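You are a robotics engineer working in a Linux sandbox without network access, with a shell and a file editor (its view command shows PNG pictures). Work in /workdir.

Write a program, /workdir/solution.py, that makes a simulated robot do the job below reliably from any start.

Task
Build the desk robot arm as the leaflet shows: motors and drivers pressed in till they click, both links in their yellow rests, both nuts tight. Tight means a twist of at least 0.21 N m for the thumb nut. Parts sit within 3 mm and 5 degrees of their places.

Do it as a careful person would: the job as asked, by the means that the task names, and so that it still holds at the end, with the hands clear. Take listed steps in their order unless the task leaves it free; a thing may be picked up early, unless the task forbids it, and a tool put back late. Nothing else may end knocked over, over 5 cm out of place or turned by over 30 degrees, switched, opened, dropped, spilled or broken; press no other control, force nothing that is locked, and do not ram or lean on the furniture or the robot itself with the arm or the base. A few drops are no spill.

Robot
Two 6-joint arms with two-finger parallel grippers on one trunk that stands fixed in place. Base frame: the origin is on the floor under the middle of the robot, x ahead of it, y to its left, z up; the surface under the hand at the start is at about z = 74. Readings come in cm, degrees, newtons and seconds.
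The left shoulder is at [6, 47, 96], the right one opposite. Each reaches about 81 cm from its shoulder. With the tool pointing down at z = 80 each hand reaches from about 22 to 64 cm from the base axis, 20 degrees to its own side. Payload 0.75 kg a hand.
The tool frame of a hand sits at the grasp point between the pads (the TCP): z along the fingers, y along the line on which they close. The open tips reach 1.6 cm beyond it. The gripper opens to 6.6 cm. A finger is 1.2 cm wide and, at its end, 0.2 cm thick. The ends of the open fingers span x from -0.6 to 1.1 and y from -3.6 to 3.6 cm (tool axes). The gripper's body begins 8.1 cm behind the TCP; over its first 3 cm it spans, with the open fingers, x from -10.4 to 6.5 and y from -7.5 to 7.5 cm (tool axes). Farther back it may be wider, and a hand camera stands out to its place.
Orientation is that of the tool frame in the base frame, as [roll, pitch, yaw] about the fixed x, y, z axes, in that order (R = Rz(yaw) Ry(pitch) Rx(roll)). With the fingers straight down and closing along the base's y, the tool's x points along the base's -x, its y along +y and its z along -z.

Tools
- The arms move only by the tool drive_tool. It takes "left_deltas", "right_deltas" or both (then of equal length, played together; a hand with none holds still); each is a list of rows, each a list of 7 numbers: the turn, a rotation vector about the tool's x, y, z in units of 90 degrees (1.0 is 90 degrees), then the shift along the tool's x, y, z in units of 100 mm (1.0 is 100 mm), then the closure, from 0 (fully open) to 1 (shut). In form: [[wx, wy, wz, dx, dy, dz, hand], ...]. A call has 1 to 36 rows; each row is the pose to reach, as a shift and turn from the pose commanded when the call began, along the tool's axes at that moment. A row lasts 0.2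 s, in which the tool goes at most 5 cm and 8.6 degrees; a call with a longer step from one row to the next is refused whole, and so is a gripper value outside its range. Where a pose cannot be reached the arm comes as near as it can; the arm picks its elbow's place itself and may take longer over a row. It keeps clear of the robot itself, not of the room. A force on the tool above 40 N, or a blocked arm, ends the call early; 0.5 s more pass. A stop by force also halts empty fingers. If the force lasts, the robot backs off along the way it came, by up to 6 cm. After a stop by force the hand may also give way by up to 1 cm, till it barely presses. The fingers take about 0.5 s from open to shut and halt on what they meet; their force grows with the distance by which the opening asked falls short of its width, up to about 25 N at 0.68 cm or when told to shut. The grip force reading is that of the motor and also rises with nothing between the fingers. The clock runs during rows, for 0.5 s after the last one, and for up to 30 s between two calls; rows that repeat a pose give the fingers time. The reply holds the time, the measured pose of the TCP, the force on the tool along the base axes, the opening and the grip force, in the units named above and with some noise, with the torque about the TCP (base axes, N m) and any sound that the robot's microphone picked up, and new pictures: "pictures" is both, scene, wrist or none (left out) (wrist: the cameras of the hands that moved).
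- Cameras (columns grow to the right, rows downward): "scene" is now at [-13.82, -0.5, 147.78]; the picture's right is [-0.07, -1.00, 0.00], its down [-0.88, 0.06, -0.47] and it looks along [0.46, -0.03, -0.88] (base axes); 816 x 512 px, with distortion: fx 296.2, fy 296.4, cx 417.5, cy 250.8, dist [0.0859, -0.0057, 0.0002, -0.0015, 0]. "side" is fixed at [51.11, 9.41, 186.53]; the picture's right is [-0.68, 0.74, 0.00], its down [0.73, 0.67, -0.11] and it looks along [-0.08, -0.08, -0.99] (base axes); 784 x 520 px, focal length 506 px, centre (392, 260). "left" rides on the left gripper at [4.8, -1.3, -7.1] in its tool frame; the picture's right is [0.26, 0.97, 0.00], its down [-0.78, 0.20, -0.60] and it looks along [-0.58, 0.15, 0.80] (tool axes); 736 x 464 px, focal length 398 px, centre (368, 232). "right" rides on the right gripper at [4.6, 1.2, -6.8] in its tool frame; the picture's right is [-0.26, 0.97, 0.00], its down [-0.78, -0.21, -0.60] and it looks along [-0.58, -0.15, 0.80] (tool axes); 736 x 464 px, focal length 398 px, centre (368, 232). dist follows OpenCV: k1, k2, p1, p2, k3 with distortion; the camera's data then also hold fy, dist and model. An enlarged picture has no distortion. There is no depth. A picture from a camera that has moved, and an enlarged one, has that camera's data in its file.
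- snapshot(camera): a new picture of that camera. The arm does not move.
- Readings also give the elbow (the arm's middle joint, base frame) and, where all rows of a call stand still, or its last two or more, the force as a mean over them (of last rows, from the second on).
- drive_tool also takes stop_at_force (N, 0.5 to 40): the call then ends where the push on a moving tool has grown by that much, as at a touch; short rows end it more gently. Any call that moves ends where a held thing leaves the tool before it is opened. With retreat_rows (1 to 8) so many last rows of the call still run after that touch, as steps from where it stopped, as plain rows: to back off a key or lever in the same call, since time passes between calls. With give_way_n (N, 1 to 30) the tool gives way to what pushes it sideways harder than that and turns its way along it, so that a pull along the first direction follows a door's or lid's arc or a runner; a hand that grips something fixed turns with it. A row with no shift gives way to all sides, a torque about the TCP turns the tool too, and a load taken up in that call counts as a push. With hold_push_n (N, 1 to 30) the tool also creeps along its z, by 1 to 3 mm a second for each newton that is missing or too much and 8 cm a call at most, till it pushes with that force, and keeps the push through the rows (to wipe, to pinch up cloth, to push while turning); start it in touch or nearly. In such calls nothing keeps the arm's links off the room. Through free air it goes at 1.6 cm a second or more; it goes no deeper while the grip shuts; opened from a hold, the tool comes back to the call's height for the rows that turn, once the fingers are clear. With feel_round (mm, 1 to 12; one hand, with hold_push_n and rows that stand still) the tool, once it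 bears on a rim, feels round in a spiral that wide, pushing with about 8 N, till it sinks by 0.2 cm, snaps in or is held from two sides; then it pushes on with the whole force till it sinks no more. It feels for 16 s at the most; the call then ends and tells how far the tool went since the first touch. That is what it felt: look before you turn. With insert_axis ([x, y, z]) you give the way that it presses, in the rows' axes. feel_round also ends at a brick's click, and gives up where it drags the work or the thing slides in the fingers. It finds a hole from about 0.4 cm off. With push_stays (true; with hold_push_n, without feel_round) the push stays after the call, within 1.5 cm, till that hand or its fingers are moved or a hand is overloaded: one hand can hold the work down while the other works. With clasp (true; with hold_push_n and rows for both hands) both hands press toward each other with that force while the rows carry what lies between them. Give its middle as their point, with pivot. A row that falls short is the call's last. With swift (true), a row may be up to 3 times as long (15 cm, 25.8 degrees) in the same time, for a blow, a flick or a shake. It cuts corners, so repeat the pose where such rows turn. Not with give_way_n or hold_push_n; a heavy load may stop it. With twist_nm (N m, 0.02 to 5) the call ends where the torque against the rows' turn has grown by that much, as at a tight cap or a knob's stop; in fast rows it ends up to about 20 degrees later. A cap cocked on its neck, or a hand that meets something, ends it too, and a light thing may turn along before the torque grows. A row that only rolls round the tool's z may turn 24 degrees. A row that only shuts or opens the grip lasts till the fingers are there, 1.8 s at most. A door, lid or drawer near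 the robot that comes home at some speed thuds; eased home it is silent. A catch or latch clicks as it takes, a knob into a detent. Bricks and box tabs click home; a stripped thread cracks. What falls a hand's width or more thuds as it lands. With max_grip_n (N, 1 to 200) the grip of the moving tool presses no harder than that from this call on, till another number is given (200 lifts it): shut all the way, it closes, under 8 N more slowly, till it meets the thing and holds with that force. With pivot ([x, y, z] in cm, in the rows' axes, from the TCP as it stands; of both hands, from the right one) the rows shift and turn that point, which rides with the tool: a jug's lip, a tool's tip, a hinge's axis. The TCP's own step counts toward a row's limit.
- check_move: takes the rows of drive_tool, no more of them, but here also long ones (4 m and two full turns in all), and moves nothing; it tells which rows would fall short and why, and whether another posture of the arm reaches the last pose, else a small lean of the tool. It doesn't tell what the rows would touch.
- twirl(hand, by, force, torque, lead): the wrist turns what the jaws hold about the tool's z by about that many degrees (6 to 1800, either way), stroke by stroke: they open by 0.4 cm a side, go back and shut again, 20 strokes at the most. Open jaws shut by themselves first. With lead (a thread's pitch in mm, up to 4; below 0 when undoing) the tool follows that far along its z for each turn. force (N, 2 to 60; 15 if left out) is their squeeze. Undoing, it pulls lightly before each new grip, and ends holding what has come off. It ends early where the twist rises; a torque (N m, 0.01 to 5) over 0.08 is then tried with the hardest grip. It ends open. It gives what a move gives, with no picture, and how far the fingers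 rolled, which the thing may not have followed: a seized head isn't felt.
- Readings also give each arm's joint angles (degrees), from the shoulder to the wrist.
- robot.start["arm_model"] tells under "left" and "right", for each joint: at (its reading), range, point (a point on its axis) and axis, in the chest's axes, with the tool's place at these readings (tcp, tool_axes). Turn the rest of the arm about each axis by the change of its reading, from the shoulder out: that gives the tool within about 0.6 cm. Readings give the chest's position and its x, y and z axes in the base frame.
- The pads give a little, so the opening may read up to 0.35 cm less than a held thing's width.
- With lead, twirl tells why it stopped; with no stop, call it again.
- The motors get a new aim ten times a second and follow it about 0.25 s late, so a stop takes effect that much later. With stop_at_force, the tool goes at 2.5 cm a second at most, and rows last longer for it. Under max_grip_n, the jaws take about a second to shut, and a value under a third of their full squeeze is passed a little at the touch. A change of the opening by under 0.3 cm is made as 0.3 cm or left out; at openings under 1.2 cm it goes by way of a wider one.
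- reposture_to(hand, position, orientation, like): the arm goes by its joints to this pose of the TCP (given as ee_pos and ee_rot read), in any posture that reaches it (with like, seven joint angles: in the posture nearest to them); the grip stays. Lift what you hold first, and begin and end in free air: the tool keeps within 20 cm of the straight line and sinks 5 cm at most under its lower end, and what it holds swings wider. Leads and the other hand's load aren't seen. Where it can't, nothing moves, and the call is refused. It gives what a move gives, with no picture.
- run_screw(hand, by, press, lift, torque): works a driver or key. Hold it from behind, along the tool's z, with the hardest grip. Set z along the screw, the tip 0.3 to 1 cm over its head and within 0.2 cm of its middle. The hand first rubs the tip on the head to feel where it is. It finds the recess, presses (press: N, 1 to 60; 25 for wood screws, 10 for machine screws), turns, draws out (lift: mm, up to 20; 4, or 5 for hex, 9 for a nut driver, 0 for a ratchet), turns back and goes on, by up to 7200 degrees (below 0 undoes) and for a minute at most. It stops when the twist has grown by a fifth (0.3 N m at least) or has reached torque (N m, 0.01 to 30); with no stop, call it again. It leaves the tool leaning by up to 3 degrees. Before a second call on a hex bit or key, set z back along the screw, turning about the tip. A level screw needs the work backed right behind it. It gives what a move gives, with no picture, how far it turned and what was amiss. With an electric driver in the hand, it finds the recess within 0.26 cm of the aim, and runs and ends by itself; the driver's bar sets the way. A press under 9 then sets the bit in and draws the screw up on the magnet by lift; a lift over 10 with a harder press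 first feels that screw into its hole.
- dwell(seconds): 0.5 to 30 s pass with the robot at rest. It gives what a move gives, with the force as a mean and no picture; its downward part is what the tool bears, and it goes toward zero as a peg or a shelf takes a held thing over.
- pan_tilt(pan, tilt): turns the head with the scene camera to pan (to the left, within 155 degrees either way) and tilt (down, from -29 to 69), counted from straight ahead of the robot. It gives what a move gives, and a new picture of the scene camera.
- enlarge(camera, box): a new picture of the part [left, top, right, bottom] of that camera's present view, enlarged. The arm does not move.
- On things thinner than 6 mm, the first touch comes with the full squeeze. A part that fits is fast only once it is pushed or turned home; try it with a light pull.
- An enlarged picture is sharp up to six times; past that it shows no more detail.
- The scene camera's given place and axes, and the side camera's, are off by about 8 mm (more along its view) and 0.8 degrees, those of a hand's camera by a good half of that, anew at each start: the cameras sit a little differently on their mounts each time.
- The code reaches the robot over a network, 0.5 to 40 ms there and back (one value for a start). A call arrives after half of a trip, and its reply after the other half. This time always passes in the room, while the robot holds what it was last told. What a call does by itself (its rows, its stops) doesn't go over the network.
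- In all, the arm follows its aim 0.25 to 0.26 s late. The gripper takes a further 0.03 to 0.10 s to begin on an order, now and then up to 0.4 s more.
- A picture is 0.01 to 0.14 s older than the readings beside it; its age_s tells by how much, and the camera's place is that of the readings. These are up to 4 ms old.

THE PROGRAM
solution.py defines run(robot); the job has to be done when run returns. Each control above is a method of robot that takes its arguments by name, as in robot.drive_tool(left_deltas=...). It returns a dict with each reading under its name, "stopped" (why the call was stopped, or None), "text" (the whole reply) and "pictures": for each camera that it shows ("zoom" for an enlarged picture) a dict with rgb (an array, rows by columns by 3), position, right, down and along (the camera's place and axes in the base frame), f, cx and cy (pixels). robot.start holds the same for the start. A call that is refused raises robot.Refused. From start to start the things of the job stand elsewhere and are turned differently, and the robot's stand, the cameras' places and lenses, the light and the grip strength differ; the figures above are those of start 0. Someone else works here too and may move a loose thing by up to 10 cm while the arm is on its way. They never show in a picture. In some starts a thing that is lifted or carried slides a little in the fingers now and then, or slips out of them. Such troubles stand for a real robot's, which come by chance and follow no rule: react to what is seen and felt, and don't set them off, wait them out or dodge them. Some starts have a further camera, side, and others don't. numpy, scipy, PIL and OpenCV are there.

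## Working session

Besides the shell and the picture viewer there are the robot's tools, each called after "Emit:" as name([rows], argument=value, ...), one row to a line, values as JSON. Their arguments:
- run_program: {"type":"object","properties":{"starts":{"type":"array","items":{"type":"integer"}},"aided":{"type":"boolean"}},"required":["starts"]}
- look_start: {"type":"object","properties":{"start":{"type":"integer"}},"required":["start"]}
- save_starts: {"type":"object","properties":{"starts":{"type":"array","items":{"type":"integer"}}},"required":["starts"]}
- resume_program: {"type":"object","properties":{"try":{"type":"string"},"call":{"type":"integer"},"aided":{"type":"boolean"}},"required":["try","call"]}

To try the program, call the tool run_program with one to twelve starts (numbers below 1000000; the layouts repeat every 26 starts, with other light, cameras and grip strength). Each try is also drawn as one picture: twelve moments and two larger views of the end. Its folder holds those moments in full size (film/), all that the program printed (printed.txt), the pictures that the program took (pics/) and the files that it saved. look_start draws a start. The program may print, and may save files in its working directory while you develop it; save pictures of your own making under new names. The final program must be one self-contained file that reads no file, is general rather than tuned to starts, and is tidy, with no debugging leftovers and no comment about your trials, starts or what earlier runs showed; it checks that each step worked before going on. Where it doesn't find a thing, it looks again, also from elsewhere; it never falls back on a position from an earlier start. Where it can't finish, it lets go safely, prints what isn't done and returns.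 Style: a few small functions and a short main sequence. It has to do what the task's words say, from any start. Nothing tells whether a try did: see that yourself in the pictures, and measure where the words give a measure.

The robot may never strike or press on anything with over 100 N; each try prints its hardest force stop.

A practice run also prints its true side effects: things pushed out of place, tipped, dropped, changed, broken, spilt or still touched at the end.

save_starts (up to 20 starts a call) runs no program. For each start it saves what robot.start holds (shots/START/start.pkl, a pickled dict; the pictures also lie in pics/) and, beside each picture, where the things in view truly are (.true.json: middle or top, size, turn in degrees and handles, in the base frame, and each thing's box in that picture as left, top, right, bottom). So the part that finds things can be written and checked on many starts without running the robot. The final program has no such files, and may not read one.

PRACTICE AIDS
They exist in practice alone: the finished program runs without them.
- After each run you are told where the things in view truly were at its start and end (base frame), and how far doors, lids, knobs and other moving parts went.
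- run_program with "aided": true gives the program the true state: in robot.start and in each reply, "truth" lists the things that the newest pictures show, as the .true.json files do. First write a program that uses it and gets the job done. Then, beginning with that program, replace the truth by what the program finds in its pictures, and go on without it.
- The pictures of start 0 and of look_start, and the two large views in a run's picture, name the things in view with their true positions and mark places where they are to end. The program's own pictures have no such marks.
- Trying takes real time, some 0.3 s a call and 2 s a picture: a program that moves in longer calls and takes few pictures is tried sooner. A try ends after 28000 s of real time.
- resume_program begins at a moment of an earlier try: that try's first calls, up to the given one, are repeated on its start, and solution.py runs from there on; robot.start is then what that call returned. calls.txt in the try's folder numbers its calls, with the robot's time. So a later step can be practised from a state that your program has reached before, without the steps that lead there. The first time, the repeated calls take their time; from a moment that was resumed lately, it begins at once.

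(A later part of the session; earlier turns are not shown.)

```bash
cd /workdir; cat src/a_geom.py src/b_edges.py src/c_models.py
```

```text
from collections import namedtuple
from contextlib import suppress
from functools import cache
from itertools import product

import cv2
import numpy as np
from scipy.optimize import least_squares
from scipy.spatial import ConvexHull
from scipy.spatial.transform import Rotation

RAD = np.pi / 180
X, Y, UP = np.eye(3)
DOWN = np.diag([-1.0, 1.0, -1.0])
TABLE = 74.0


def turn(axis, degrees):
    return cv2.Rodrigues(np.asarray(axis, float) * degrees * RAD)[0]


def pose(place=(0, 0, 0), yaw=0.0, axes=None):
    T = np.eye(4)
    T[:3, :3] = turn(UP, yaw) if axes is None else axes
    T[:3, 3] = place
    return T


def inv(T):
    return pose(-T[:3, :3].T @ T[:3, 3], axes=T[:3, :3].T)


def apply(T, points):
    return np.asarray(points, float) @ T[:3, :3].T + T[:3, 3]


def twist(v):
    """The pose for a shift v[:3] (cm) and a rotation vector v[3:] (radians)."""
    return pose(v[:3], axes=cv2.Rodrigues(np.array(v[3:], float))[0])


def untwist(T):
    return np.r_[T[:3, 3], Rotation.from_matrix(T[:3, :3]).as_rotvec()]


def unit(v):
    v = np.asarray(v, float)
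    return v / np.maximum(np.linalg.norm(v, axis=-1, keepdims=True), 1e-9)


def wrap(angle, period=360.0):
    return (angle + period / 2) % period - period / 2


def yaw_of(T):
    return np.degrees(np.arctan2(T[1, 0], T[0, 0]))


def lean_of(T):
    return np.degrees(np.arccos(np.clip(T[2, 2], -1, 1)))


def level(T, height=TABLE):
    return pose((*T[:2, 3], height), yaw_of(T))


def ring(r, z, n=24, at=(0, 0), start=0.0):
    a = np.radians(start + np.arange(n) * 360 / n)
    return np.c_[at[0] + r * np.cos(a), at[1] + r * np.sin(a), np.full(n, z)]


def rect(x, y, z, at=(0, 0)):
    return np.array([[at[0] + i * x / 2, at[1] + j * y / 2, z] for i, j in ((1, 1), (-1, 1), (-1, -1), (1, -1))])
# ---------------------------------------------------------------- fitting shapes to pictures

class Shape:
    """Edges to look for in a picture, and the convex lumps that hide them and take up room."""

    def __init__(self):
        self.edges = np.zeros((0, 7))
        self.lumps = []
        self.faces = []

    def add(self, points, tangents, radius=0.0):
        self.edges = np.r_[self.edges, np.c_[points, tangents, np.broadcast_to(radius, len(points))]]

    def line(self, a, b, n, radius=0.0):
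        """A straight edge or, with a radius, one outline of a rod about that line."""
        a, b = np.array(a, float), np.array(b, float)
        along = (np.arange(n)[:, None] + 0.8) / (n + 0.6)
        self.add(a + along * (b - a), np.tile(unit(b - a), (n, 1)), radius)

    def loop(self, corners, step, radius=0.0):
        for a, b in zip(corners, np.roll(corners, -1, 0)):
            self.line(a, b, int(np.ceil(np.linalg.norm(b - a) / step)), radius)

    def circle(self, r, z, n, at=(0, 0)):
        self.add(ring(r, z, n, at), ring(1, 0, n, start=90))

    def sides(self, r, low, high, n, at=(0, 0)):
        self.line((*at, low), (*at, high), n, r)
        self.line((*at, high), (*at, low), n, r)

    def lump(self, *corners):
        corners = np.vstack(corners)
        self.lumps.append(corners)
        self.faces.append(np.unique(ConvexHull(corners).equations.round(5), axis=0))

    def drum(self, r, low, high, at=(0, 0), top=None):
        self.lump(ring(r, low, 24, at), ring(top or r, high, 24, at))

    def join(self, other, T, edges=True):
        if edges:
            self.add(apply(T, other.edges[:, :3]), other.edges[:, 3:6] @ T[:3, :3].T, other.edges[:, 6])
        self.lumps += [apply(T, lump) for lump in other.lumps]
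        self.faces += [faces @ inv(T) for faces in other.faces]
        return self

    def hides(self, eye, points, slack=0.03):
        hidden = np.zeros(len(points), bool)
        for faces in self.faces:
            near = faces[:, :3] @ eye + faces[:, 3] + slack
            far = points @ faces[:, :3].T + faces[:, 3] + slack
            cut = near / (near - far + 1e-12)
            enter = np.where((near > 0) & (far <= 0), cut, 0).max(1)
            leave = np.where((near <= 0) & (far > 0), cut, 1).min(1)
            hidden |= (enter < leave) & ~((near > 0) & (far > 0)).any(1)
        return hidden


def sample(image, pixels):
    grid = (pixels.reshape(len(pixels), -1, 2) - 0.5).astype(np.float32)
    values = [cv2.remap(image, rows, None, cv2.INTER_LINEAR, borderMode=cv2.BORDER_REPLICATE)
              for rows in np.array_split(grid, len(grid) // 30000 + 1)]
    return np.concatenate(values).reshape(*pixels.shape[:-1], -1)


def camera_pose(picture):
    axes = np.array([picture["right"], picture["down"], picture["along"]], float).T
    return pose(picture["position"], axes=Rotation.from_matrix(axes).as_matrix())


class View:
    """A picture with the pose of its camera and a mask of the pixels that are not to be used."""

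    def __init__(self, picture, camera):
        self.rgb = np.asarray(picture["rgb"], np.float32)
        self.rgb = self.rgb * np.float32(140 / max(np.percentile(self.rgb[::4, ::4], 75), 20))
        self.smooth = cv2.GaussianBlur(self.rgb, (0, 0), 0.7)
        self.focal = float(picture["f"])
        self.centre = np.array([picture["cx"], picture["cy"]], float)
        self.camera = camera
        self.mask = np.zeros(self.rgb.shape[:2], np.uint8)
        self.fields = {}

    def project(self, points):
        local = apply(inv(self.camera), points)
        return self.centre + self.focal * local[..., :2] / np.maximum(local[..., 2:], 0.3)

    def lowered(self, T):
        """The pose on the table that looks like T from here."""
        ray = self.camera[:3, 2]
        return level(pose(ray * (TABLE - T[2, 3]) / ray[2]) @ T)

    def cover(self, shape, T, margin=4):
        for lump in shape.lumps:
            hull = cv2.convexHull(self.project(apply(T, lump)).round().astype(np.int32))
            cv2.fillConvexPoly(self.mask, hull, 1)
            cv2.polylines(self.mask, [hull], True, 1, 2 * margin)

    def shows(self, pixels):
        size = np.array(self.mask.shape[::-1])
        column, row = np.moveaxis(np.clip(pixels, 0, size - 1).astype(int), -1, 0)
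        return ((pixels > 3) & (pixels < size - 3)).all(-1) & (self.mask[row, column] == 0)

    def outline(self, shape, T):
        """The edge points that should show: in the shape's frame, as pixels, and their normals there."""
        eye = apply(inv(T), self.camera[:3, 3])
        points, tangents, radius = np.split(shape.edges, [3, 6], 1)
        sight = np.cross(np.cross(tangents, points - eye), tangents)
        sine = np.clip(radius / np.linalg.norm(sight, axis=1, keepdims=True), -1, 1)
        points = points + radius * (np.sqrt(1 - sine ** 2) * np.cross(unit(sight), tangents) - sine * unit(sight))
        pixels = self.project(apply(T, points))
        keep = self.shows(pixels)
        keep[keep] = ~shape.hides(eye, points[keep])
        points, pixels = points[keep], pixels[keep]
        along = unit(self.project(apply(T, points + 1e-3 * tangents[keep])) - pixels)
        return points, pixels, along[:, ::-1] * [-1, 1]

    def field(self, blur):
        """How strongly, and in which direction, an edge runs near each pixel."""
        if blur not in self.fields:
            image = cv2.GaussianBlur(self.rgb, (0, 0), 1.0)
            x, y = cv2.Sobel(image, -1, 1, 0) / 8, cv2.Sobel(image, -1, 0, 1) / 8
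            field = np.dstack([(x * x - y * y).mean(2), 2 * (x * y).mean(2)])
            field /= (x * x + y * y).mean(2)[..., None] + 16
            self.fields[blur] = cv2.GaussianBlur(field * (self.mask == 0)[..., None], (0, 0), blur)
        return self.fields[blur]

    def nearest_edges(self, pixels, normals, reach):
        """How far along each normal the likeliest edge lies, and whether there is one."""
        steps = np.arange(-reach - 1, reach + 1.01, 0.5)
        across = (normals[:, ::-1] * [1, -1])[:, None, None] * np.array([[-1.2], [0], [1.2]])
        profile = sample(self.smooth, (pixels[:, None] + steps[:, None] * normals[:, None])[:, :, None] + across).mean(2)
        slope = np.linalg.norm(profile[:, 2:] - profile[:, :-2], axis=2) / np.sqrt(3)
        before, peak, after, steps = slope[:, :-2], slope[:, 1:-1], slope[:, 2:], steps[2:-2]
        score = ((peak > before) & (peak >= after) & (peak > 2.5)) * np.sqrt(peak) * np.exp(-1.4 * (steps / reach) ** 2)
        best = np.arange(len(pixels)), score.argmax(1)
        bend = np.minimum(before[best] - 2 * peak[best] + after[best], -1e-6)
        return steps[best[1]] + 0.25 * (before[best] - after[best]) / bend, score[best] > 0


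def slide(view, shape, T, reach, blur=1.5, step=2):
    """The score and pose after the shift across the picture that lays the shape best on its edges."""
    points, pixels, normals = view.outline(shape, T)
    if len(points) < 12:
        return 0.0, T
    steps = np.arange(-(reach // step), reach // step + 1) * step
    shifts = np.stack(np.meshgrid(steps, steps), -1).reshape(-1, 2)
    doubled = np.c_[normals[:, 0] ** 2 - normals[:, 1] ** 2, 2 * normals[:, 0] * normals[:, 1]]
    scores = np.einsum("psk,pk->s", sample(view.field(blur), pixels[:, None] + shifts), doubled) / (len(points) + 12)
    depth = apply(inv(view.camera) @ T, points)[:, 2].mean()
    return scores.max(), pose(view.camera[:3, :2] @ shifts[scores.argmax()] * depth / view.focal) @ T


Fit = namedtuple("Fit", "pose share count information")


def refine(views, shape, T, spread, prior=None, reaches=(8, 6, 4, 3, 2, 2)):
    """Fit the pose to the edges. It may differ from prior by about spread (cm and degrees, own axes)."""
    prior = T if prior is None else prior
    stiffness = np.diag(1 / (np.array(spread) * [1, 1, 1, RAD, RAD, RAD]) ** 2)
    for reach in reaches:
        rows, misses, count = [np.zeros((0, 6))], [np.zeros(0)], 0
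        for view in views:
            points, pixels, normals = view.outline(shape, T)
            if len(points):
                offsets, found = view.nearest_edges(pixels, normals, reach)
                seen = inv(view.camera) @ T
                local = apply(seen, points)
                pull = np.c_[normals, -(normals * local[:, :2]).sum(1) / local[:, 2]] * view.focal / local[:, 2:] @ seen[:3, :3]
                rows.append(np.c_[pull, np.cross(points, pull)][found])
                misses.append(offsets[found])
                count += len(points)
        rows, misses = np.vstack(rows), np.concatenate(misses)
        step, drift = np.zeros(6), untwist(inv(prior) @ T)
        for _ in range(6):
            weighted = rows.T / (1 + (4 * (misses - rows @ step) / reach) ** 2) ** 1.5
            step = np.linalg.solve(weighted @ rows + stiffness, weighted @ misses - stiffness @ drift)
        T = T @ twist(step)
    return Fit(T, (abs(misses - rows @ step) < 1).sum() / max(count, 50), count, weighted @ rows + stiffness)
# ---------------------------------------------------------------- the kit and the hand (cm)

def socket(x, y, low, high, wall):
    shape = Shape()
    for a, b in zip(rect(x, y, low), np.roll(rect(x, y, low), 1, 0)):
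        outer = np.array([a, b])
        inner = outer - np.sign(outer) * [wall, wall, 0]
        shape.lump(outer, inner, outer + UP * (high - low), inner + UP * (high - low - 0.25))
    shape.loop(rect(x, y, high), 0.4)
    return shape


def rest(height):
    shape = Shape()
    shape.loop(rect(1.2, 4.39, -0.545), 0.45)
    shape.lump(rect(1.2, 4.39, -0.545), rect(1.2, 4.39, 0))
    shape.lump(rect(1.0, 1.2, 1.5 - height), rect(1.0, 1.2, -0.545))
    for i in (-1, 1):
        shape.line((0.6 * i, -1.85, 0), (0.6 * i, 1.85, 0), 8)
        shape.line((-0.6, 2.195 * i, 0.86), (0.6, 2.195 * i, 0.86), 3)
        shape.lump(rect(1.2, 0.35, 0, (0, 2.02 * i)), rect(1.2, 0.15, 0.86, (0, 2.12 * i)))
        for j in (-1, 1):
            shape.line((0.6 * j, 2.195 * i, -0.545), (0.6 * j, 2.195 * i, 0.86), 3)
    return shape


def base_shape():
    shape, post, cup = Shape(), (-8.49, -3.0), (11.36, -2.5)
    shape.loop(rect(28.79, 12.79, 0.877), 0.7, 0.605)
    shape.lump(rect(30, 14, 0.1), rect(30, 14, 1.12), rect(29.27, 13.27, 1.48))
    shape.loop(rect(9.51, 3.96, 1.56, (1.38, -4.6)), 0.45)
    shape.circle(1.835, 3.92, 40, post)
    shape.circle(1.865, 1.48, 30, post)
    shape.sides(1.865, 1.48, 3.92, 6, post)
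    shape.drum(1.835, 1.48, 3.92, post)
    shape.sides(0.49, 3.92, 8.08, 10, post)
    shape.drum(0.49, 3.92, 8.08, post)
    shape.drum(0.38, 8.08, 9.3, post)
    shape.circle(0.3, 9.4, 12, post)
    shape.join(socket(3.5, 3.5, 1.48, 1.98, 0.27), pose((-12.11, -3.0, 0)))
    shape.loop(rect(2.96, 2.96, 1.73, (-12.11, -3.0)), 0.4)
    for x in (-1.21, 3.97):
        shape.join(socket(2.28, 2.87, 1.56, 2.23, 0.3), pose((x, -4.6, 0)))
        shape.loop(rect(2.28, 2.87, 1.56, (x, -4.6)), 0.45)
        shape.loop(rect(1.68, 2.27, 1.56, (x, -4.6)), 0.45)
    for r, z in ((1.75, 1.83), (1.75, 1.48), (1.33, 1.48)):
        shape.circle(r, z, 24, cup)
    outer, inner = ring(1.75, 1.48, 12, cup), ring(1.33, 1.48, 12, cup)
    for i in range(12):
        wall = np.array([outer[i], outer[i - 1], inner[i], inner[i - 1]])
        shape.lump(wall, wall + 0.35 * UP)
    shape.join(rest(4.85), pose((0.88, 2.29, 4.85), 30))
    return shape.join(rest(8.38), pose((8.37, -0.88, 8.38), -30))


def fingers(opening):
    """The two fingers in the tool frame."""
    shape = Shape()
    sections = ((1.62, 0.795, -0.205, 0, 0.165), (-2.5, 1.625, -1.695, 0.415, 1.985),
                (-3.4, 2.6, -2.1, 0.5, 2.45), (-6, 2.9, -3, 0.7, 2.7))
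    for side in (1, -1):
        tip, middle, knee, root = (np.array([[x, side * (opening / 2 + y), z] for x, y in
                                             ((front, inner), (back, inner), (back, outer), (front, outer))])
                                   for z, front, back, inner, outer in sections)
        shape.line(tip[0], tip[1], 8)
        shape.line(tip[0], tip[3], 2)
        shape.line(tip[1], middle[1], 16)
        shape.line(tip[3], middle[3], 16)
        shape.lump(tip, middle)
        shape.lump(middle, knee, root)
    return shape


def turned(circles, drums):
    """A round part from its rims (radius, height) and its drums (radius, from, to; a cone with a top radius)."""
    shape = Shape()
    for r, z in circles:
        shape.circle(r, z, int(14 + 16 * r))
    for r, low, high, *top in drums:
        shape.drum(r, low, high, (0, 0), *top)
        if not top:
            shape.sides(r, low, high, int(2 + 3 * (high - low)))
    return shape


def gear(teeth, root, tip, hub, top, bore):
    shape = turned([(hub - 0.05, top), (bore, top), (hub, 0.8)], [(hub, 0.8, top)])
    shape.drum(tip, 0, 0.8)
    for k in range(teeth):
        for side in (-1, 1):
            flank = np.c_[np.linspace(root, tip, 3), side * np.array([0.165, 0.145, 0.06]), [0.8] * 3]
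            flank = apply(pose(yaw=k * 360 / teeth), flank)
            shape.line(flank[0], flank[1], 1)
            shape.line(flank[1], flank[2], 1)
    return shape


def motor(top):
    shape = turned([(1.1, top + 0.22), (0.17, top + 1.7)], [(0.25, top + 0.3, top + 1.6)])
    shape.drum(1.05, top, top + 0.22)
    shape.lump(rect(2.72, 2.72, 0.05), rect(2.72, 2.72, top - 0.05))
    for side, z in ((2.7, top - 0.06), (2.77, top - 0.51), (2.73, 0.55), (2.79, 0.11)):
        shape.loop(rect(side, side, z), 0.4)
    for x, y, _ in rect(2.32, 2.32, 0):
        shape.sides(0.23, 0.7, top - 0.7, 4, (x, y))
    return shape


def driver():
    shape = Shape()
    for x, y, low, high in ((1.6, 2.2, 0.02, 0.85), (1.8, 2.4, 0.85, 0.95), (1.4, 1.79, 0.95, 2.38)):
        shape.lump(rect(x, y, low), rect(x, y, high))
    shape.loop(rect(1.59, 2.2, 0.02), 0.25)
    shape.loop(rect(1.83, 2.43, 0.91), 0.2)
    for x in np.arange(-2, 3) * 0.313:
        shape.loop(rect(0.155, 1.786, 2.38, (x, 0)), 0.45)
        for corner in rect(0.155, 1.786, 1.34, (x, 0)):
            shape.line(corner, corner + UP, 1)
    return shape


def link(length):
    """A link with its hexagon at the origin and its other end on the x axis."""
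    shape, arc = Shape(), ring(1, 0, 28, start=90)[:15]
    for z in (0.01, 1.36):
        for side, x in ((1, 0), (-1, length)):
            shape.add(side * 1.78 * arc + (x, 0, z), np.cross(UP, arc))
            shape.line((0, side * 1.78, z), (length, side * 1.78, z), 26)
    shape.lump(*(side * 1.78 * arc + (x, 0, z) for side, x in ((1, 0), (-1, length)) for z in (0, 1.36)))
    shape.loop(ring(1.13, 2.1, 6), 0.3)
    shape.loop(ring(1.13, 1.38, 6), 0.4)
    shape.lump(ring(1.13, 2.1, 6), ring(1.13, 1.38, 6))
    shape.circle(0.52, 2.1, 18)
    return shape


def upper_link():
    post = turned([(1.5, 2.75), (1.59, 1.4), (0.3, 8.0)], [(1.59, 1.4, 2.72), (0.49, 2.75, 6.7), (0.39, 6.8, 7.9)])
    shape = link(12).join(post, pose((12, 0, 0)))
    shape.loop(rect(2.97, 2.97, 1.66, (8.39, 0)), 0.4)
    return shape.join(socket(3.44, 3.44, 1.4, 1.88, 0.25), pose((8.39, 0, 0)))


def forearm():
    shape = link(11)
    shape.circle(0.84, 1.4, 26, (11, 0))
    return shape


def block():
    shape = Shape()
    shape.loop(rect(5, 5, 3.1), 0.5)
    shape.loop(rect(5, 5, 0), 0.5)
    shape.lump(rect(5, 5, 0), rect(5, 5, 3.1))
    for corner in rect(5, 5, 0):
        shape.line(corner, corner + 3.1 * UP, 5)
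    return shape


def slab(x, y, z):
    shape = Shape()
    shape.lump(rect(x, y, 0), rect(x, y, z))
    return shape


def leaflet():
    """The leaflet, leaning back from the middle of its foot."""
    shape, slope = Shape(), pose(axes=turn(Y, -60))
    shape.loop(apply(slope, rect(30, 42.3, 0.2, (15, 0))), 0.6)
    shape.lump(apply(slope, rect(7, 42.3, 0, (3.5, 0))), apply(slope, rect(7, 42.3, 0.3, (3.5, 0))))
    for x in np.arange(8.5, 30, 3):
        shape.lump(apply(slope, rect(3, 42.2, 0, (x, 0))), apply(slope, rect(3, 42.2, 0.3, (x, 0))))
    return shape


def hand_body():
    shape = Shape()
    for x, y, at, near, far in ((7, 16, 0, -7.7, -13), (9, 10, 0, -13, -24), (4.4, 6.4, 5, -6, -12.5), (8, 8, -6.9, -8.1, -17.5)):
        shape.lump(rect(x, y, near, (at, 0)), rect(x, y, far, (at, 0)))
    return shape


# Hue, saturation and brightness, from and to, in a picture in which the table is a grey of brightness 1.
WHITE, DARK = [((-30, 0, 1.14), (330, 0.28, 9))], [((-30, 0, 0), (330, 0.35, 0.68))]
RED, ORANGE, WOOD, BRASS, GREEN, BLUE, PURPLE = ([((low, 0.35, 0.15), (high, 1, 9))] for low, high in
                                                 ((-15, 11), (11, 28), (20, 35), (32, 55), (110, 175), (200, 240), (255, 300)))

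# period: the turn after which a thing looks the same. A grip's frame lies between the fingertips, which close along its y.
LEANS = (0, 8, -8, 16, -16, 22, -24, 28, -32, 34, 40, 46)
Kind = namedtuple("Kind", "name shape colours period grips leans", defaults=((), LEANS))
Grip = namedtuple("Grip", "frame width fine")


def across(width, height, x=0.0, yaws=(0,), fine=True):
    """Grips on a thing; only the fine ones will do for putting it in."""
    return [Grip(pose((x, 0, height), yaw), width, fine) for yaw in yaws]


BASE = Kind("base", base_shape(), DARK, 360)
LEAFLET = Kind("leaflet", leaflet(), WHITE + DARK, 70)
BLOCK = Kind("block", block(), WOOD, 90, across(5, 2.3, -1.7), (24, 30, 36, 42, 48))
UPPER_LINK = Kind("upper link", upper_link(), ORANGE, 360,
                  across(3.56, 0.35, 1.2, (0, 180)) + across(3.56, 0.35, 4.6, (0, 180), False)
                  + across(3.18, 1.7, 12, range(0, 360, 30), False))
FOREARM = Kind("forearm link", forearm(), WHITE, 360,
               across(3.56, 0.35, 1.5, (0, 180)) + across(3.56, 0.35, 8, (0, 180), False) + across(1.96, 1.55, 0, range(0, 360, 60)))
LARGE_GEAR = Kind("large gear", gear(24, 2.15, 2.6, 1.39, 1.8, 0.58), WHITE, 15, across(2.78, 1.0))
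SMALL_GEAR = Kind("small gear", gear(12, 0.95, 1.4, 0.69, 1.7, 0.28), BLUE, 30, across(1.38, 1.0))
TALL_MOTOR = Kind("tall motor", motor(4.6), DARK, 90, across(2.8, 2.6) + across(3.8, 2.6, 0, (45,), False))
SHORT_MOTOR = Kind("short motor", motor(3.2), DARK, 90, across(2.8, 1.6) + across(3.8, 1.6, 0, (45,), False))
DRIVER = Kind("driver", driver(), PURPLE, 180, across(1.8, 1.25) + across(1.4, 1.25, 0, (90,)))
BEARING = Kind("bearing", turned([(1.24, 0.9), (0.78, 0.9), (0.54, 0.86), (1.48, 0.84), (1.48, 0.06)],
                                 [(1.48, 0.05, 0.88)]), DARK, 15, across(2.96, 0.3))
CUP = Kind("cup", turned([(1.29, 0.03), (0.89, 1.3), (0.88, 2.29), (0.54, 2.4)],
                         [(1.28, 0, 0.85, 0.7), (0.89, 1.3, 2.38)]), GREEN, 15, across(1.75, 1.55))
BUSH = Kind("bush", turned([(0.77, 0.04), (1.18, 1.43), (1.14, 2.38), (0.47, 2.4)],
                           [(0.79, 0, 1.43), (1.18, 1.43, 2.38)]), RED, 15, across(2.36, 1.7))
NUT = Kind("nut", turned([(1.41, 0.55), (1.32, 1.6), (0.51, 1.6)],
                         [(0.8, 0, 0.5), (1.41, 0.55, 1.55)]), BRASS, 15, across(2.8, 0.75, -0.3))
ROD = Kind("rod", turned([(0.4, 0.1), (0.98, 10.11), (0.98, 11.59)],
                         [(0.4, 0.1, 10.11), (0.98, 10.11, 11.55)]), DARK, 15, across(1.92, 10.5), (0, 8, -8, -16))
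HANDLES = ((Kind("pedestal", None, None, 15, across(3.7, 2.1, 0.2), range(20, 65, 4)), pose((-8.49, -3, 0))),
           (Kind("rest", None, None, 180, across(4.4, 6.9) + across(1.2, 6.9, 0, (90,)), range(20, 70, 4)), pose((8.37, -0.88, 0), -30)))

# A seat lies on the base or on the part of an earlier step. Its part meets it this high (entry) above its place.
Step = namedtuple("Step", "kind parent seat entry")
STEPS = {
    "cup": Step(CUP, "base", pose((11.36, -2.5, 1.5)), 0.4),
    "first driver": Step(DRIVER, "base", pose((-1.21, -4.6, 1.56)), 0.7),
    "second driver": Step(DRIVER, "base", pose((3.97, -4.6, 1.56)), 0.7),
    "shoulder bearing": Step(BEARING, "base", pose((-8.49, -3, 3.92)), 5.5),
    "tall motor": Step(TALL_MOTOR, "base", pose((-12.11, -3, 1.5)), 0.5),
    "upper link": Step(UPPER_LINK, "base", pose((-8.49, -3, 4.83), 30), 4.6),
    "shoulder small gear": Step(SMALL_GEAR, "tall motor", pose((0, 0, 4.8), 15), 1.5),
    "shoulder large gear": Step(LARGE_GEAR, "upper link", pose((0, 0, 1.4)), 3.2),
    "shoulder nut": Step(NUT, "upper link", pose((0, 0, 3.2)), 1.4),
    "elbow bearing": Step(BEARING, "upper link", pose((12, 0, 2.73)), 5.3),
    "short motor": Step(SHORT_MOTOR, "upper link", pose((8.39, 0, 1.4)), 0.5),
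    "forearm link": Step(FOREARM, "upper link", pose((12, 0, 3.6), -60), 4.4),
    "elbow small gear": Step(SMALL_GEAR, "short motor", pose((0, 0, 3.4), 15), 1.5),
    "elbow large gear": Step(LARGE_GEAR, "forearm link", pose((0, 0, 1.4)), 3.0),
    "elbow nut": Step(NUT, "forearm link", pose((0, 0, 3.2)), 1.2),
    "bush": Step(BUSH, "forearm link", pose((11, 0, 0)), 1.4),
    "rod": Step(ROD, "bush", pose((0, 0, -6)), 8.4),
}
```

```bash
cd /workdir; cat src/d_arm.py src/e_calib.py
```

```text
# ---------------------------------------------------------------- the arms

class Mishap(Exception):
    """Something went wrong that a new look and another try may mend."""


class Arm:
    """One arm. Its poses are true ones: the readings, corrected by the offsets that calibrate() finds."""

    PLAY = np.array([0.15, 1.1, 0.35, 0.12, 0.2, 0.13])  # degrees by which friction holds each joint back
    STIFFNESS = np.array([165, 175, 420, 65, 105, 17])  # N m per radian

    def __init__(self, robot, side):
        self.robot, self.side = robot, side
        model = robot.start["arm_model"][side]
        shoulder, elbow, wrist, tcp = np.array([*(model["point"][i] for i in (1, 3, 5)), model["tcp"]])
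        self.shoulder = shoulder + np.round(robot.start["chest position"], 1)
        self.upper, self.fore, self.hand = np.linalg.norm([elbow - shoulder, wrist - elbow, tcp - wrist], axis=1)
        bend = np.degrees(np.arccos((elbow - shoulder)[2] / self.upper)) - model["at"][1]
        self.limits = np.array(model["range"])[[0, 1, 3, 4, 5, 6]] + np.array([[0, bend, -bend, 0, 0, 0]]).T
        self.offsets, self.slack, self.lead = np.zeros((3, 6))
        self.closure, self.load, self.clicked = 0.0, None, False
        self.read(robot.start)
        self.mount = self.seen_mount = self.find_mount(robot.start["pictures"][side])

    def forward(self, q):
        plane = turn(UP, q[0])
        fore = plane @ turn(Y, q[1] + q[2])
        axes = fore @ turn(UP, q[3]) @ turn(Y, q[4]) @ turn(UP, q[5])
        upper = plane @ turn(Y, q[1])[:, 2]
        return pose(self.shoulder + self.upper * upper + self.fore * fore[:, 2] + self.hand * axes[:, 2], axes=axes)

    def inverse(self, T):
        x, y, z = T[:3, 3] - self.hand * T[:3, 2] - self.shoulder
        cosine = (x * x + y * y + z * z - self.upper ** 2 - self.fore ** 2) / (2 * self.upper * self.fore)
        waist, elbow = np.arctan2(y, x), np.arccos(np.clip(cosine, -1, 1))
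        lift = np.arctan2(np.hypot(x, y), z) - np.arctan2(self.fore * np.sin(elbow), self.upper + self.fore * np.cos(elbow))
        R = (turn(UP, waist / RAD) @ turn(Y, (lift + elbow) / RAD)).T @ T[:3, :3]
        return np.degrees([waist, lift, elbow, np.arctan2(R[1, 2], R[0, 2]), np.arccos(R[2, 2]), np.arctan2(R[2, 1], -R[2, 0])])

    def leeway(self, T):
        """By how many degrees the joints stay clear of their ends and of a stretched elbow or wrist."""
        q = self.inverse(T) - self.offsets
        return min(*(self.limits[:, 1] - 3 - abs(q)), q[2] - 14, q[2] + self.offsets[2] - 14, q[4] - 12, 120 - abs(q[3]))

    def within_reach(self, T):
        wrist = T[:3, 3] - self.hand * T[:3, 2] - self.shoulder
        excess = np.linalg.norm(wrist) - 0.995 * (self.upper + self.fore)
        return pose(-unit(wrist * [1, 1, 0]) * 1.1 * max(excess, 0)) @ T

    def read(self, reply):
        self.reply = reply
        axes = Rotation.from_euler("xyz", reply[self.side + "_ee_rot"], degrees=True).as_matrix()
        self.joints = self.inverse(pose(reply[self.side + "_ee_pos"], axes=axes))
        self.opening = reply[self.side + "_opening"]
        self.clicked |= any(line.startswith("heard") and ("snap" in line or "click" in line) for line in reply["text"].splitlines())

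    @property
    def tool(self):
        return self.forward(self.joints + self.offsets)

    def rows(self, path):
        """The rows for these poses. Each joint is led by the lag that its friction gives it."""
        aims, before = [self.forward(self.joints + self.lead)], self.joints + self.lead - self.slack
        for T in path:
            q = self.inverse(T) - self.offsets
            self.slack = np.clip(self.slack + (q - before) * self.PLAY / 0.04, -self.PLAY, self.PLAY)
            aims += self.line(aims[-1], self.forward(q + self.slack), 4.1)
            before = q
        return [self.row(aim) for aim in aims[1:]], before + self.slack

    def row(self, aim):
        step = untwist(inv(self.forward(self.joints + self.lead)) @ aim)
        return [*map(float, step[3:] / (90 * RAD)), *map(float, step[:3] / 10), self.closure]

    def drive(self, rows, aim, touching=False, pictures="none", **options):
        """Run the rows and note how far the command now leads the joints; in touch, that is what presses."""
        before = self.joints
        self.read(self.robot.drive_tool(**{self.side + "_deltas": rows}, pictures=pictures, **options))
        self.lead = aim - self.joints
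        if self.reply["stopped"]:
            self.slack, self.lead = np.zeros((2, 6))
        elif not touching:
            sliding = self.slack / self.PLAY * (self.joints - before) > 0.2
            self.slack = self.lead = np.where(sliding, self.slack, np.clip(self.lead, -self.PLAY, self.PLAY))
        if self.load and self.opening < self.load.grip.width - 0.7:
            raise Mishap(f"the {self.load.kind.name} slipped out of the fingers")
        if self.reply["stopped"] and not touching:
            raise Mishap(self.reply["stopped"])

    def line(self, a, b, pace):
        shift, spin = b[:3, 3] - a[:3, 3], Rotation.from_matrix(a[:3, :3].T @ b[:3, :3]).as_rotvec(degrees=True)
        n = int(max(np.linalg.norm(shift) / pace, np.linalg.norm(spin) / (2 * pace))) + 1
        return [pose(a[:3, 3] + shift * i / n, axes=a[:3, :3] @ turn(spin, i / n)) for i in range(1, n + 1)]

    def sweep(self, a, b, pace):
        """Poses from a to b along which the wrist goes straight and the hand turns as its joints allow."""
        p, q = self.inverse(a), self.inverse(b)
        wrists = [T[:3, 3] - self.hand * T[:3, 2] for T in (a, b)]
        leans = [Rotation.from_matrix((turn(UP, j[0]) @ DOWN).T @ T[:3, :3] @ turn(UP, -j[5])).as_rotvec() for T, j in ((a, p), (b, q))]
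        for n in range(1, 200):
            path = []
            for k in np.arange(n + 1) / n:
                wrist = wrists[0] + k * (wrists[1] - wrists[0])
                waist = np.degrees(np.arctan2(*(wrist - self.shoulder)[1::-1]))
                axes = turn(UP, waist) @ DOWN @ turn(leans[0] + k * (leans[1] - leans[0]), 1 / RAD) @ turn(UP, p[5] + k * (q[5] - p[5]))
                path.append(pose(wrist + self.hand * axes[:, 2], axes=axes))
            if all(len(self.line(u, v, pace)) == 1 for u, v in zip(path, path[1:])):
                return path[1:]

    def follow(self, path, **options):
        for first in range(0, len(path), 18):
            self.drive(*self.rows(path[first:first + 18]), **options)

    def move(self, goal, pace=2.0, **options):
        self.follow(self.line(self.forward(self.joints + self.lead - self.slack + self.offsets), goal, pace), **options)

    def miss(self, goal):
        error = untwist(inv(self.tool) @ goal)
        return np.linalg.norm(error[:3]) + 4 * np.linalg.norm(error[3:])

    def settle(self, goal, within=0.15):
        for _ in range(5):
            if self.miss(goal) < within:
                break
            self.move(goal, 0.7)

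    def levers(self, point):
        """For a degree of each joint: how far a point that rides with the tool goes, and how far the tool turns."""
        about = pose(point)
        moved = [inv(about) @ self.forward(self.joints + self.offsets + step) @ inv(self.tool) @ about for step in np.eye(6) * 0.01]
        return np.array([untwist(T) for T in moved]) * 100 / [1, 1, 1, RAD, RAD, RAD]

    def lead_through(self, leads, rest=0):
        aims = [self.forward(self.joints + lead) for lead in (self.lead, *leads)]
        rows = [self.row(T) for a, b in zip(aims, aims[1:]) for T in self.line(a, b, 1.5)]
        self.drive(rows + rows[-1:] * rest, self.joints + leads[-1], touching=True)

    def nudge(self, point, shift, spin):
        """Shift a point a little and spin the tool about the vertical. Waist and elbow, which stick most, keep still."""
        step = np.zeros(6)
        step[[1, 3, 4, 5]] = np.linalg.solve(self.levers(point)[np.ix_([1, 3, 4, 5], [0, 1, 2, 5])].T, [*shift, spin])
        self.lead_through([self.lead + step])

    def roll(self, degrees, **options):
        """Turn the last joint alone. Gives the twist that the hand then bears."""
        n = int(abs(degrees) / 20) + 1
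        rows = [[0, 0, float(degrees * min(i, n) / n / 90), 0, 0, 0, self.closure] for i in range(1, n + 2)]
        self.drive(rows, self.joints + self.lead + np.eye(6)[5] * degrees, touching=True, **options)
        return self.reply[self.side + "_moment"][2]

    def press(self, force, sway=0.0, spin=0.0):
        """Lead each joint just so far that the fingertips bear straight down with this force, swaying and spinning to and fro first."""
        levers, phases = self.levers(apply(self.tool, (0, 0, 1.6))), np.arange(24 * (sway > 0), -1, -1) * np.pi / 4
        forces = np.c_[sway * np.cos(phases) * (phases > 0), sway * np.sin(phases), np.full(len(phases), -force)]
        leads = forces @ levers[:, :3].T / (100 * RAD ** 2 * self.STIFFNESS)
        self.slack = np.zeros(6)
        self.lead_through(leads + np.outer(spin * np.sin(phases * 2 / 3), np.linalg.inv(levers)[5]), 1)

    def grip(self, opening, **options):
        self.closure = float(np.clip(1 - opening / 6.6, 0, 1))
        self.drive([[0, 0, 0, 0, 0, 0, self.closure]] * 2, self.joints + self.lead, touching=True, **options)

    def look(self):
        """A new view of the hand's camera, with the fingers masked."""
        self.drive([[0, 0, 0, 0, 0, 0, self.closure]], self.joints + self.lead, touching=True, pictures="wrist")
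        view = View(self.reply["pictures"][self.side], self.tool @ self.mount)
        view.cover(fingers(self.opening), self.tool)
        return view

    def find_mount(self, picture):
        """The camera's true place on the hand, from where the fingers show."""
        shape, spread = fingers(self.opening), (0.5, 0.5, 0.5, 0.25, 0.25, 0.25)
        dark = View(picture, np.eye(4))
        dark.rgb, dark.smooth = np.clip(dark.rgb, 40, 110), np.clip(dark.smooth, 40, 110)
        given = inv(camera_pose(picture)) @ self.tool
        T = max((slide(dark, shape, pose(unit(given[:3, 3]) * d) @ given, 90, 3, 3) for d in np.arange(-2.1, 2.2, 0.3)),
                key=lambda found: found[0])[1]
        T = refine([dark], shape, T, spread, given, (8, 6, 4)).pose
        return inv(refine([View(picture, np.eye(4))], shape, T, spread, given, (3, 2, 2)).pose)
# ---------------------------------------------------------------- calibration

Sighting = namedtuple("Sighting", "arm joints round fit")

# Views of the base from far and from near: the spot on its long axis, the hand's roll and lean, the camera's height.
FAR_VIEWS = ((0, 0, 0, 24), (0, -55, 0, 22), (0, 55, 0, 22), (0, 0, 22, 22), (0, 30, -12, 31), (0, -30, 10, 31))
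NEAR_VIEWS = ((8, 0, 0, 20), (6, 80, 0, 20), (-2, 25, 8, 21), (0, -30, 0, 21), (6, -80, 0, 20))


def upright(place, yaw=0.0, lean=0.0):
    """A tool pose whose camera looks toward yaw, with the fingers leaning that way from straight down."""
    return pose(place, axes=turn(UP, yaw) @ turn(Y, -lean) @ DOWN)


def bearing_to(arm, place):
    return np.degrees(np.arctan2(place[1] - arm.shoulder[1], place[0] - arm.shoulder[0]))


def viewpoint(arm, spot, roll, lean, height):
    """The tool's pose for a look at the spot, as nearly as the arm reaches."""
    goal = upright((0, 0, 0), bearing_to(arm, spot) + roll, lean)
    camera = goal @ arm.mount
    goal[:3, 3] = spot + camera[:3, 2] * height / camera[2, 2] - camera[:3, 3]
    for _ in range(25):
        goal[:2, 3] += unit(arm.shoulder[:2] - goal[:2, 3]) * (arm.leeway(goal) < 6)
    return goal


def fit_arms(arms, sightings, bases):
    """Find the joint offsets and camera mounts with which each round of sightings shows one base lying on the table."""
    places = np.array([[*T[:2, 3], yaw_of(T)] for T in bases])

    def unpack(x):
        return x[:24].reshape(2, 12), [pose((*place[:2], TABLE), place[2]) for place in x[24:].reshape(-1, 3)]

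    def misses(x):
        owns, poses = unpack(x)
        errors = [(x[24:] - places.ravel()) / 10, (owns / np.repeat([3, 3, 0.03, 0.004], 3)).ravel()]
        for arm, joints, k, fit in sightings:
            own = owns[arms.index(arm)]
            seen = inv(arm.forward(joints + own[:6]) @ arm.seen_mount @ twist(own[6:])) @ poses[k]
            doubt = 0.25 * np.linalg.inv(fit.information) + np.diag([0.03] * 3 + [0.0015] * 3) ** 2
            errors.append(np.linalg.solve(np.linalg.cholesky(doubt), untwist(inv(fit.pose) @ seen)))
        return np.concatenate(errors)

    guess = np.concatenate([np.r_[arm.offsets, untwist(inv(arm.seen_mount) @ arm.mount)] for arm in arms] + [places.ravel()])
    owns, poses = unpack(least_squares(misses, guess, loss="soft_l1", f_scale=2, x_scale="jac", max_nfev=30).x)
    for arm, own in zip(arms, owns):
        arm.offsets, arm.mount = own[:6], arm.seen_mount @ twist(own[6:])
    return poses


def sight_base(view, guess):
    starts = [slide(view, BASE.shape, pose(UP * lift) @ guess @ pose(yaw=yaw), 72, 2.5, 3)
              for yaw in (-8, -4, 0, 4, 8) for lift in (-1, 1)]
    starts = [T for _, T in sorted(starts, key=lambda found: -found[0])[:4]]
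    fits = [refine([view], BASE.shape, T, (3, 3, 3, 6, 6, 6), reaches=(14, 10, 8, 6, 4, 3, 2, 2)) for T in starts]
    fits.append(refine([view], BASE.shape, view.lowered(slide(view, BASE.shape, guess, 40)[1]), (3, 3, 3, 6, 6, 6)))
    return max(fits, key=lambda fit: fit.share)


def calibrate(bench, views):
    """Look at the bare base with each hand, and so learn where the hands truly are and where it lies."""
    bench.bases.append(bench.base)
    for arm in bench.arms:
        bench.clear_for(arm)
        for along, *attitude in views:
            spot = apply(bench.base, (along * np.sign(bench.base[1, 0] * arm.shoulder[1]), 0, 0))
            travel(arm, bench.terrain(), viewpoint(arm, spot, *attitude))
            view = arm.look()
            fit = sight_base(view, bench.base)
            note("  calib", arm.side, fit.share, fit.count, untwist(inv(bench.base) @ fit.pose) * [1, 1, 1, 57, 57, 57])  # DBG
            if fit.share > 0.55 and fit.count > 150:
                bench.sightings.append(Sighting(arm, arm.joints, len(bench.bases) - 1, fit._replace(pose=inv(view.camera) @ fit.pose)))
                bench.bases = fit_arms(bench.arms, bench.sightings, bench.bases)
                bench.base = bench.bases[-1]
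        if sum(sighting.arm is arm for sighting in bench.sightings) < 3:
            raise Mishap(f"the {arm.side} hand does not see the base")
    bench.survey(trusted=True)
```

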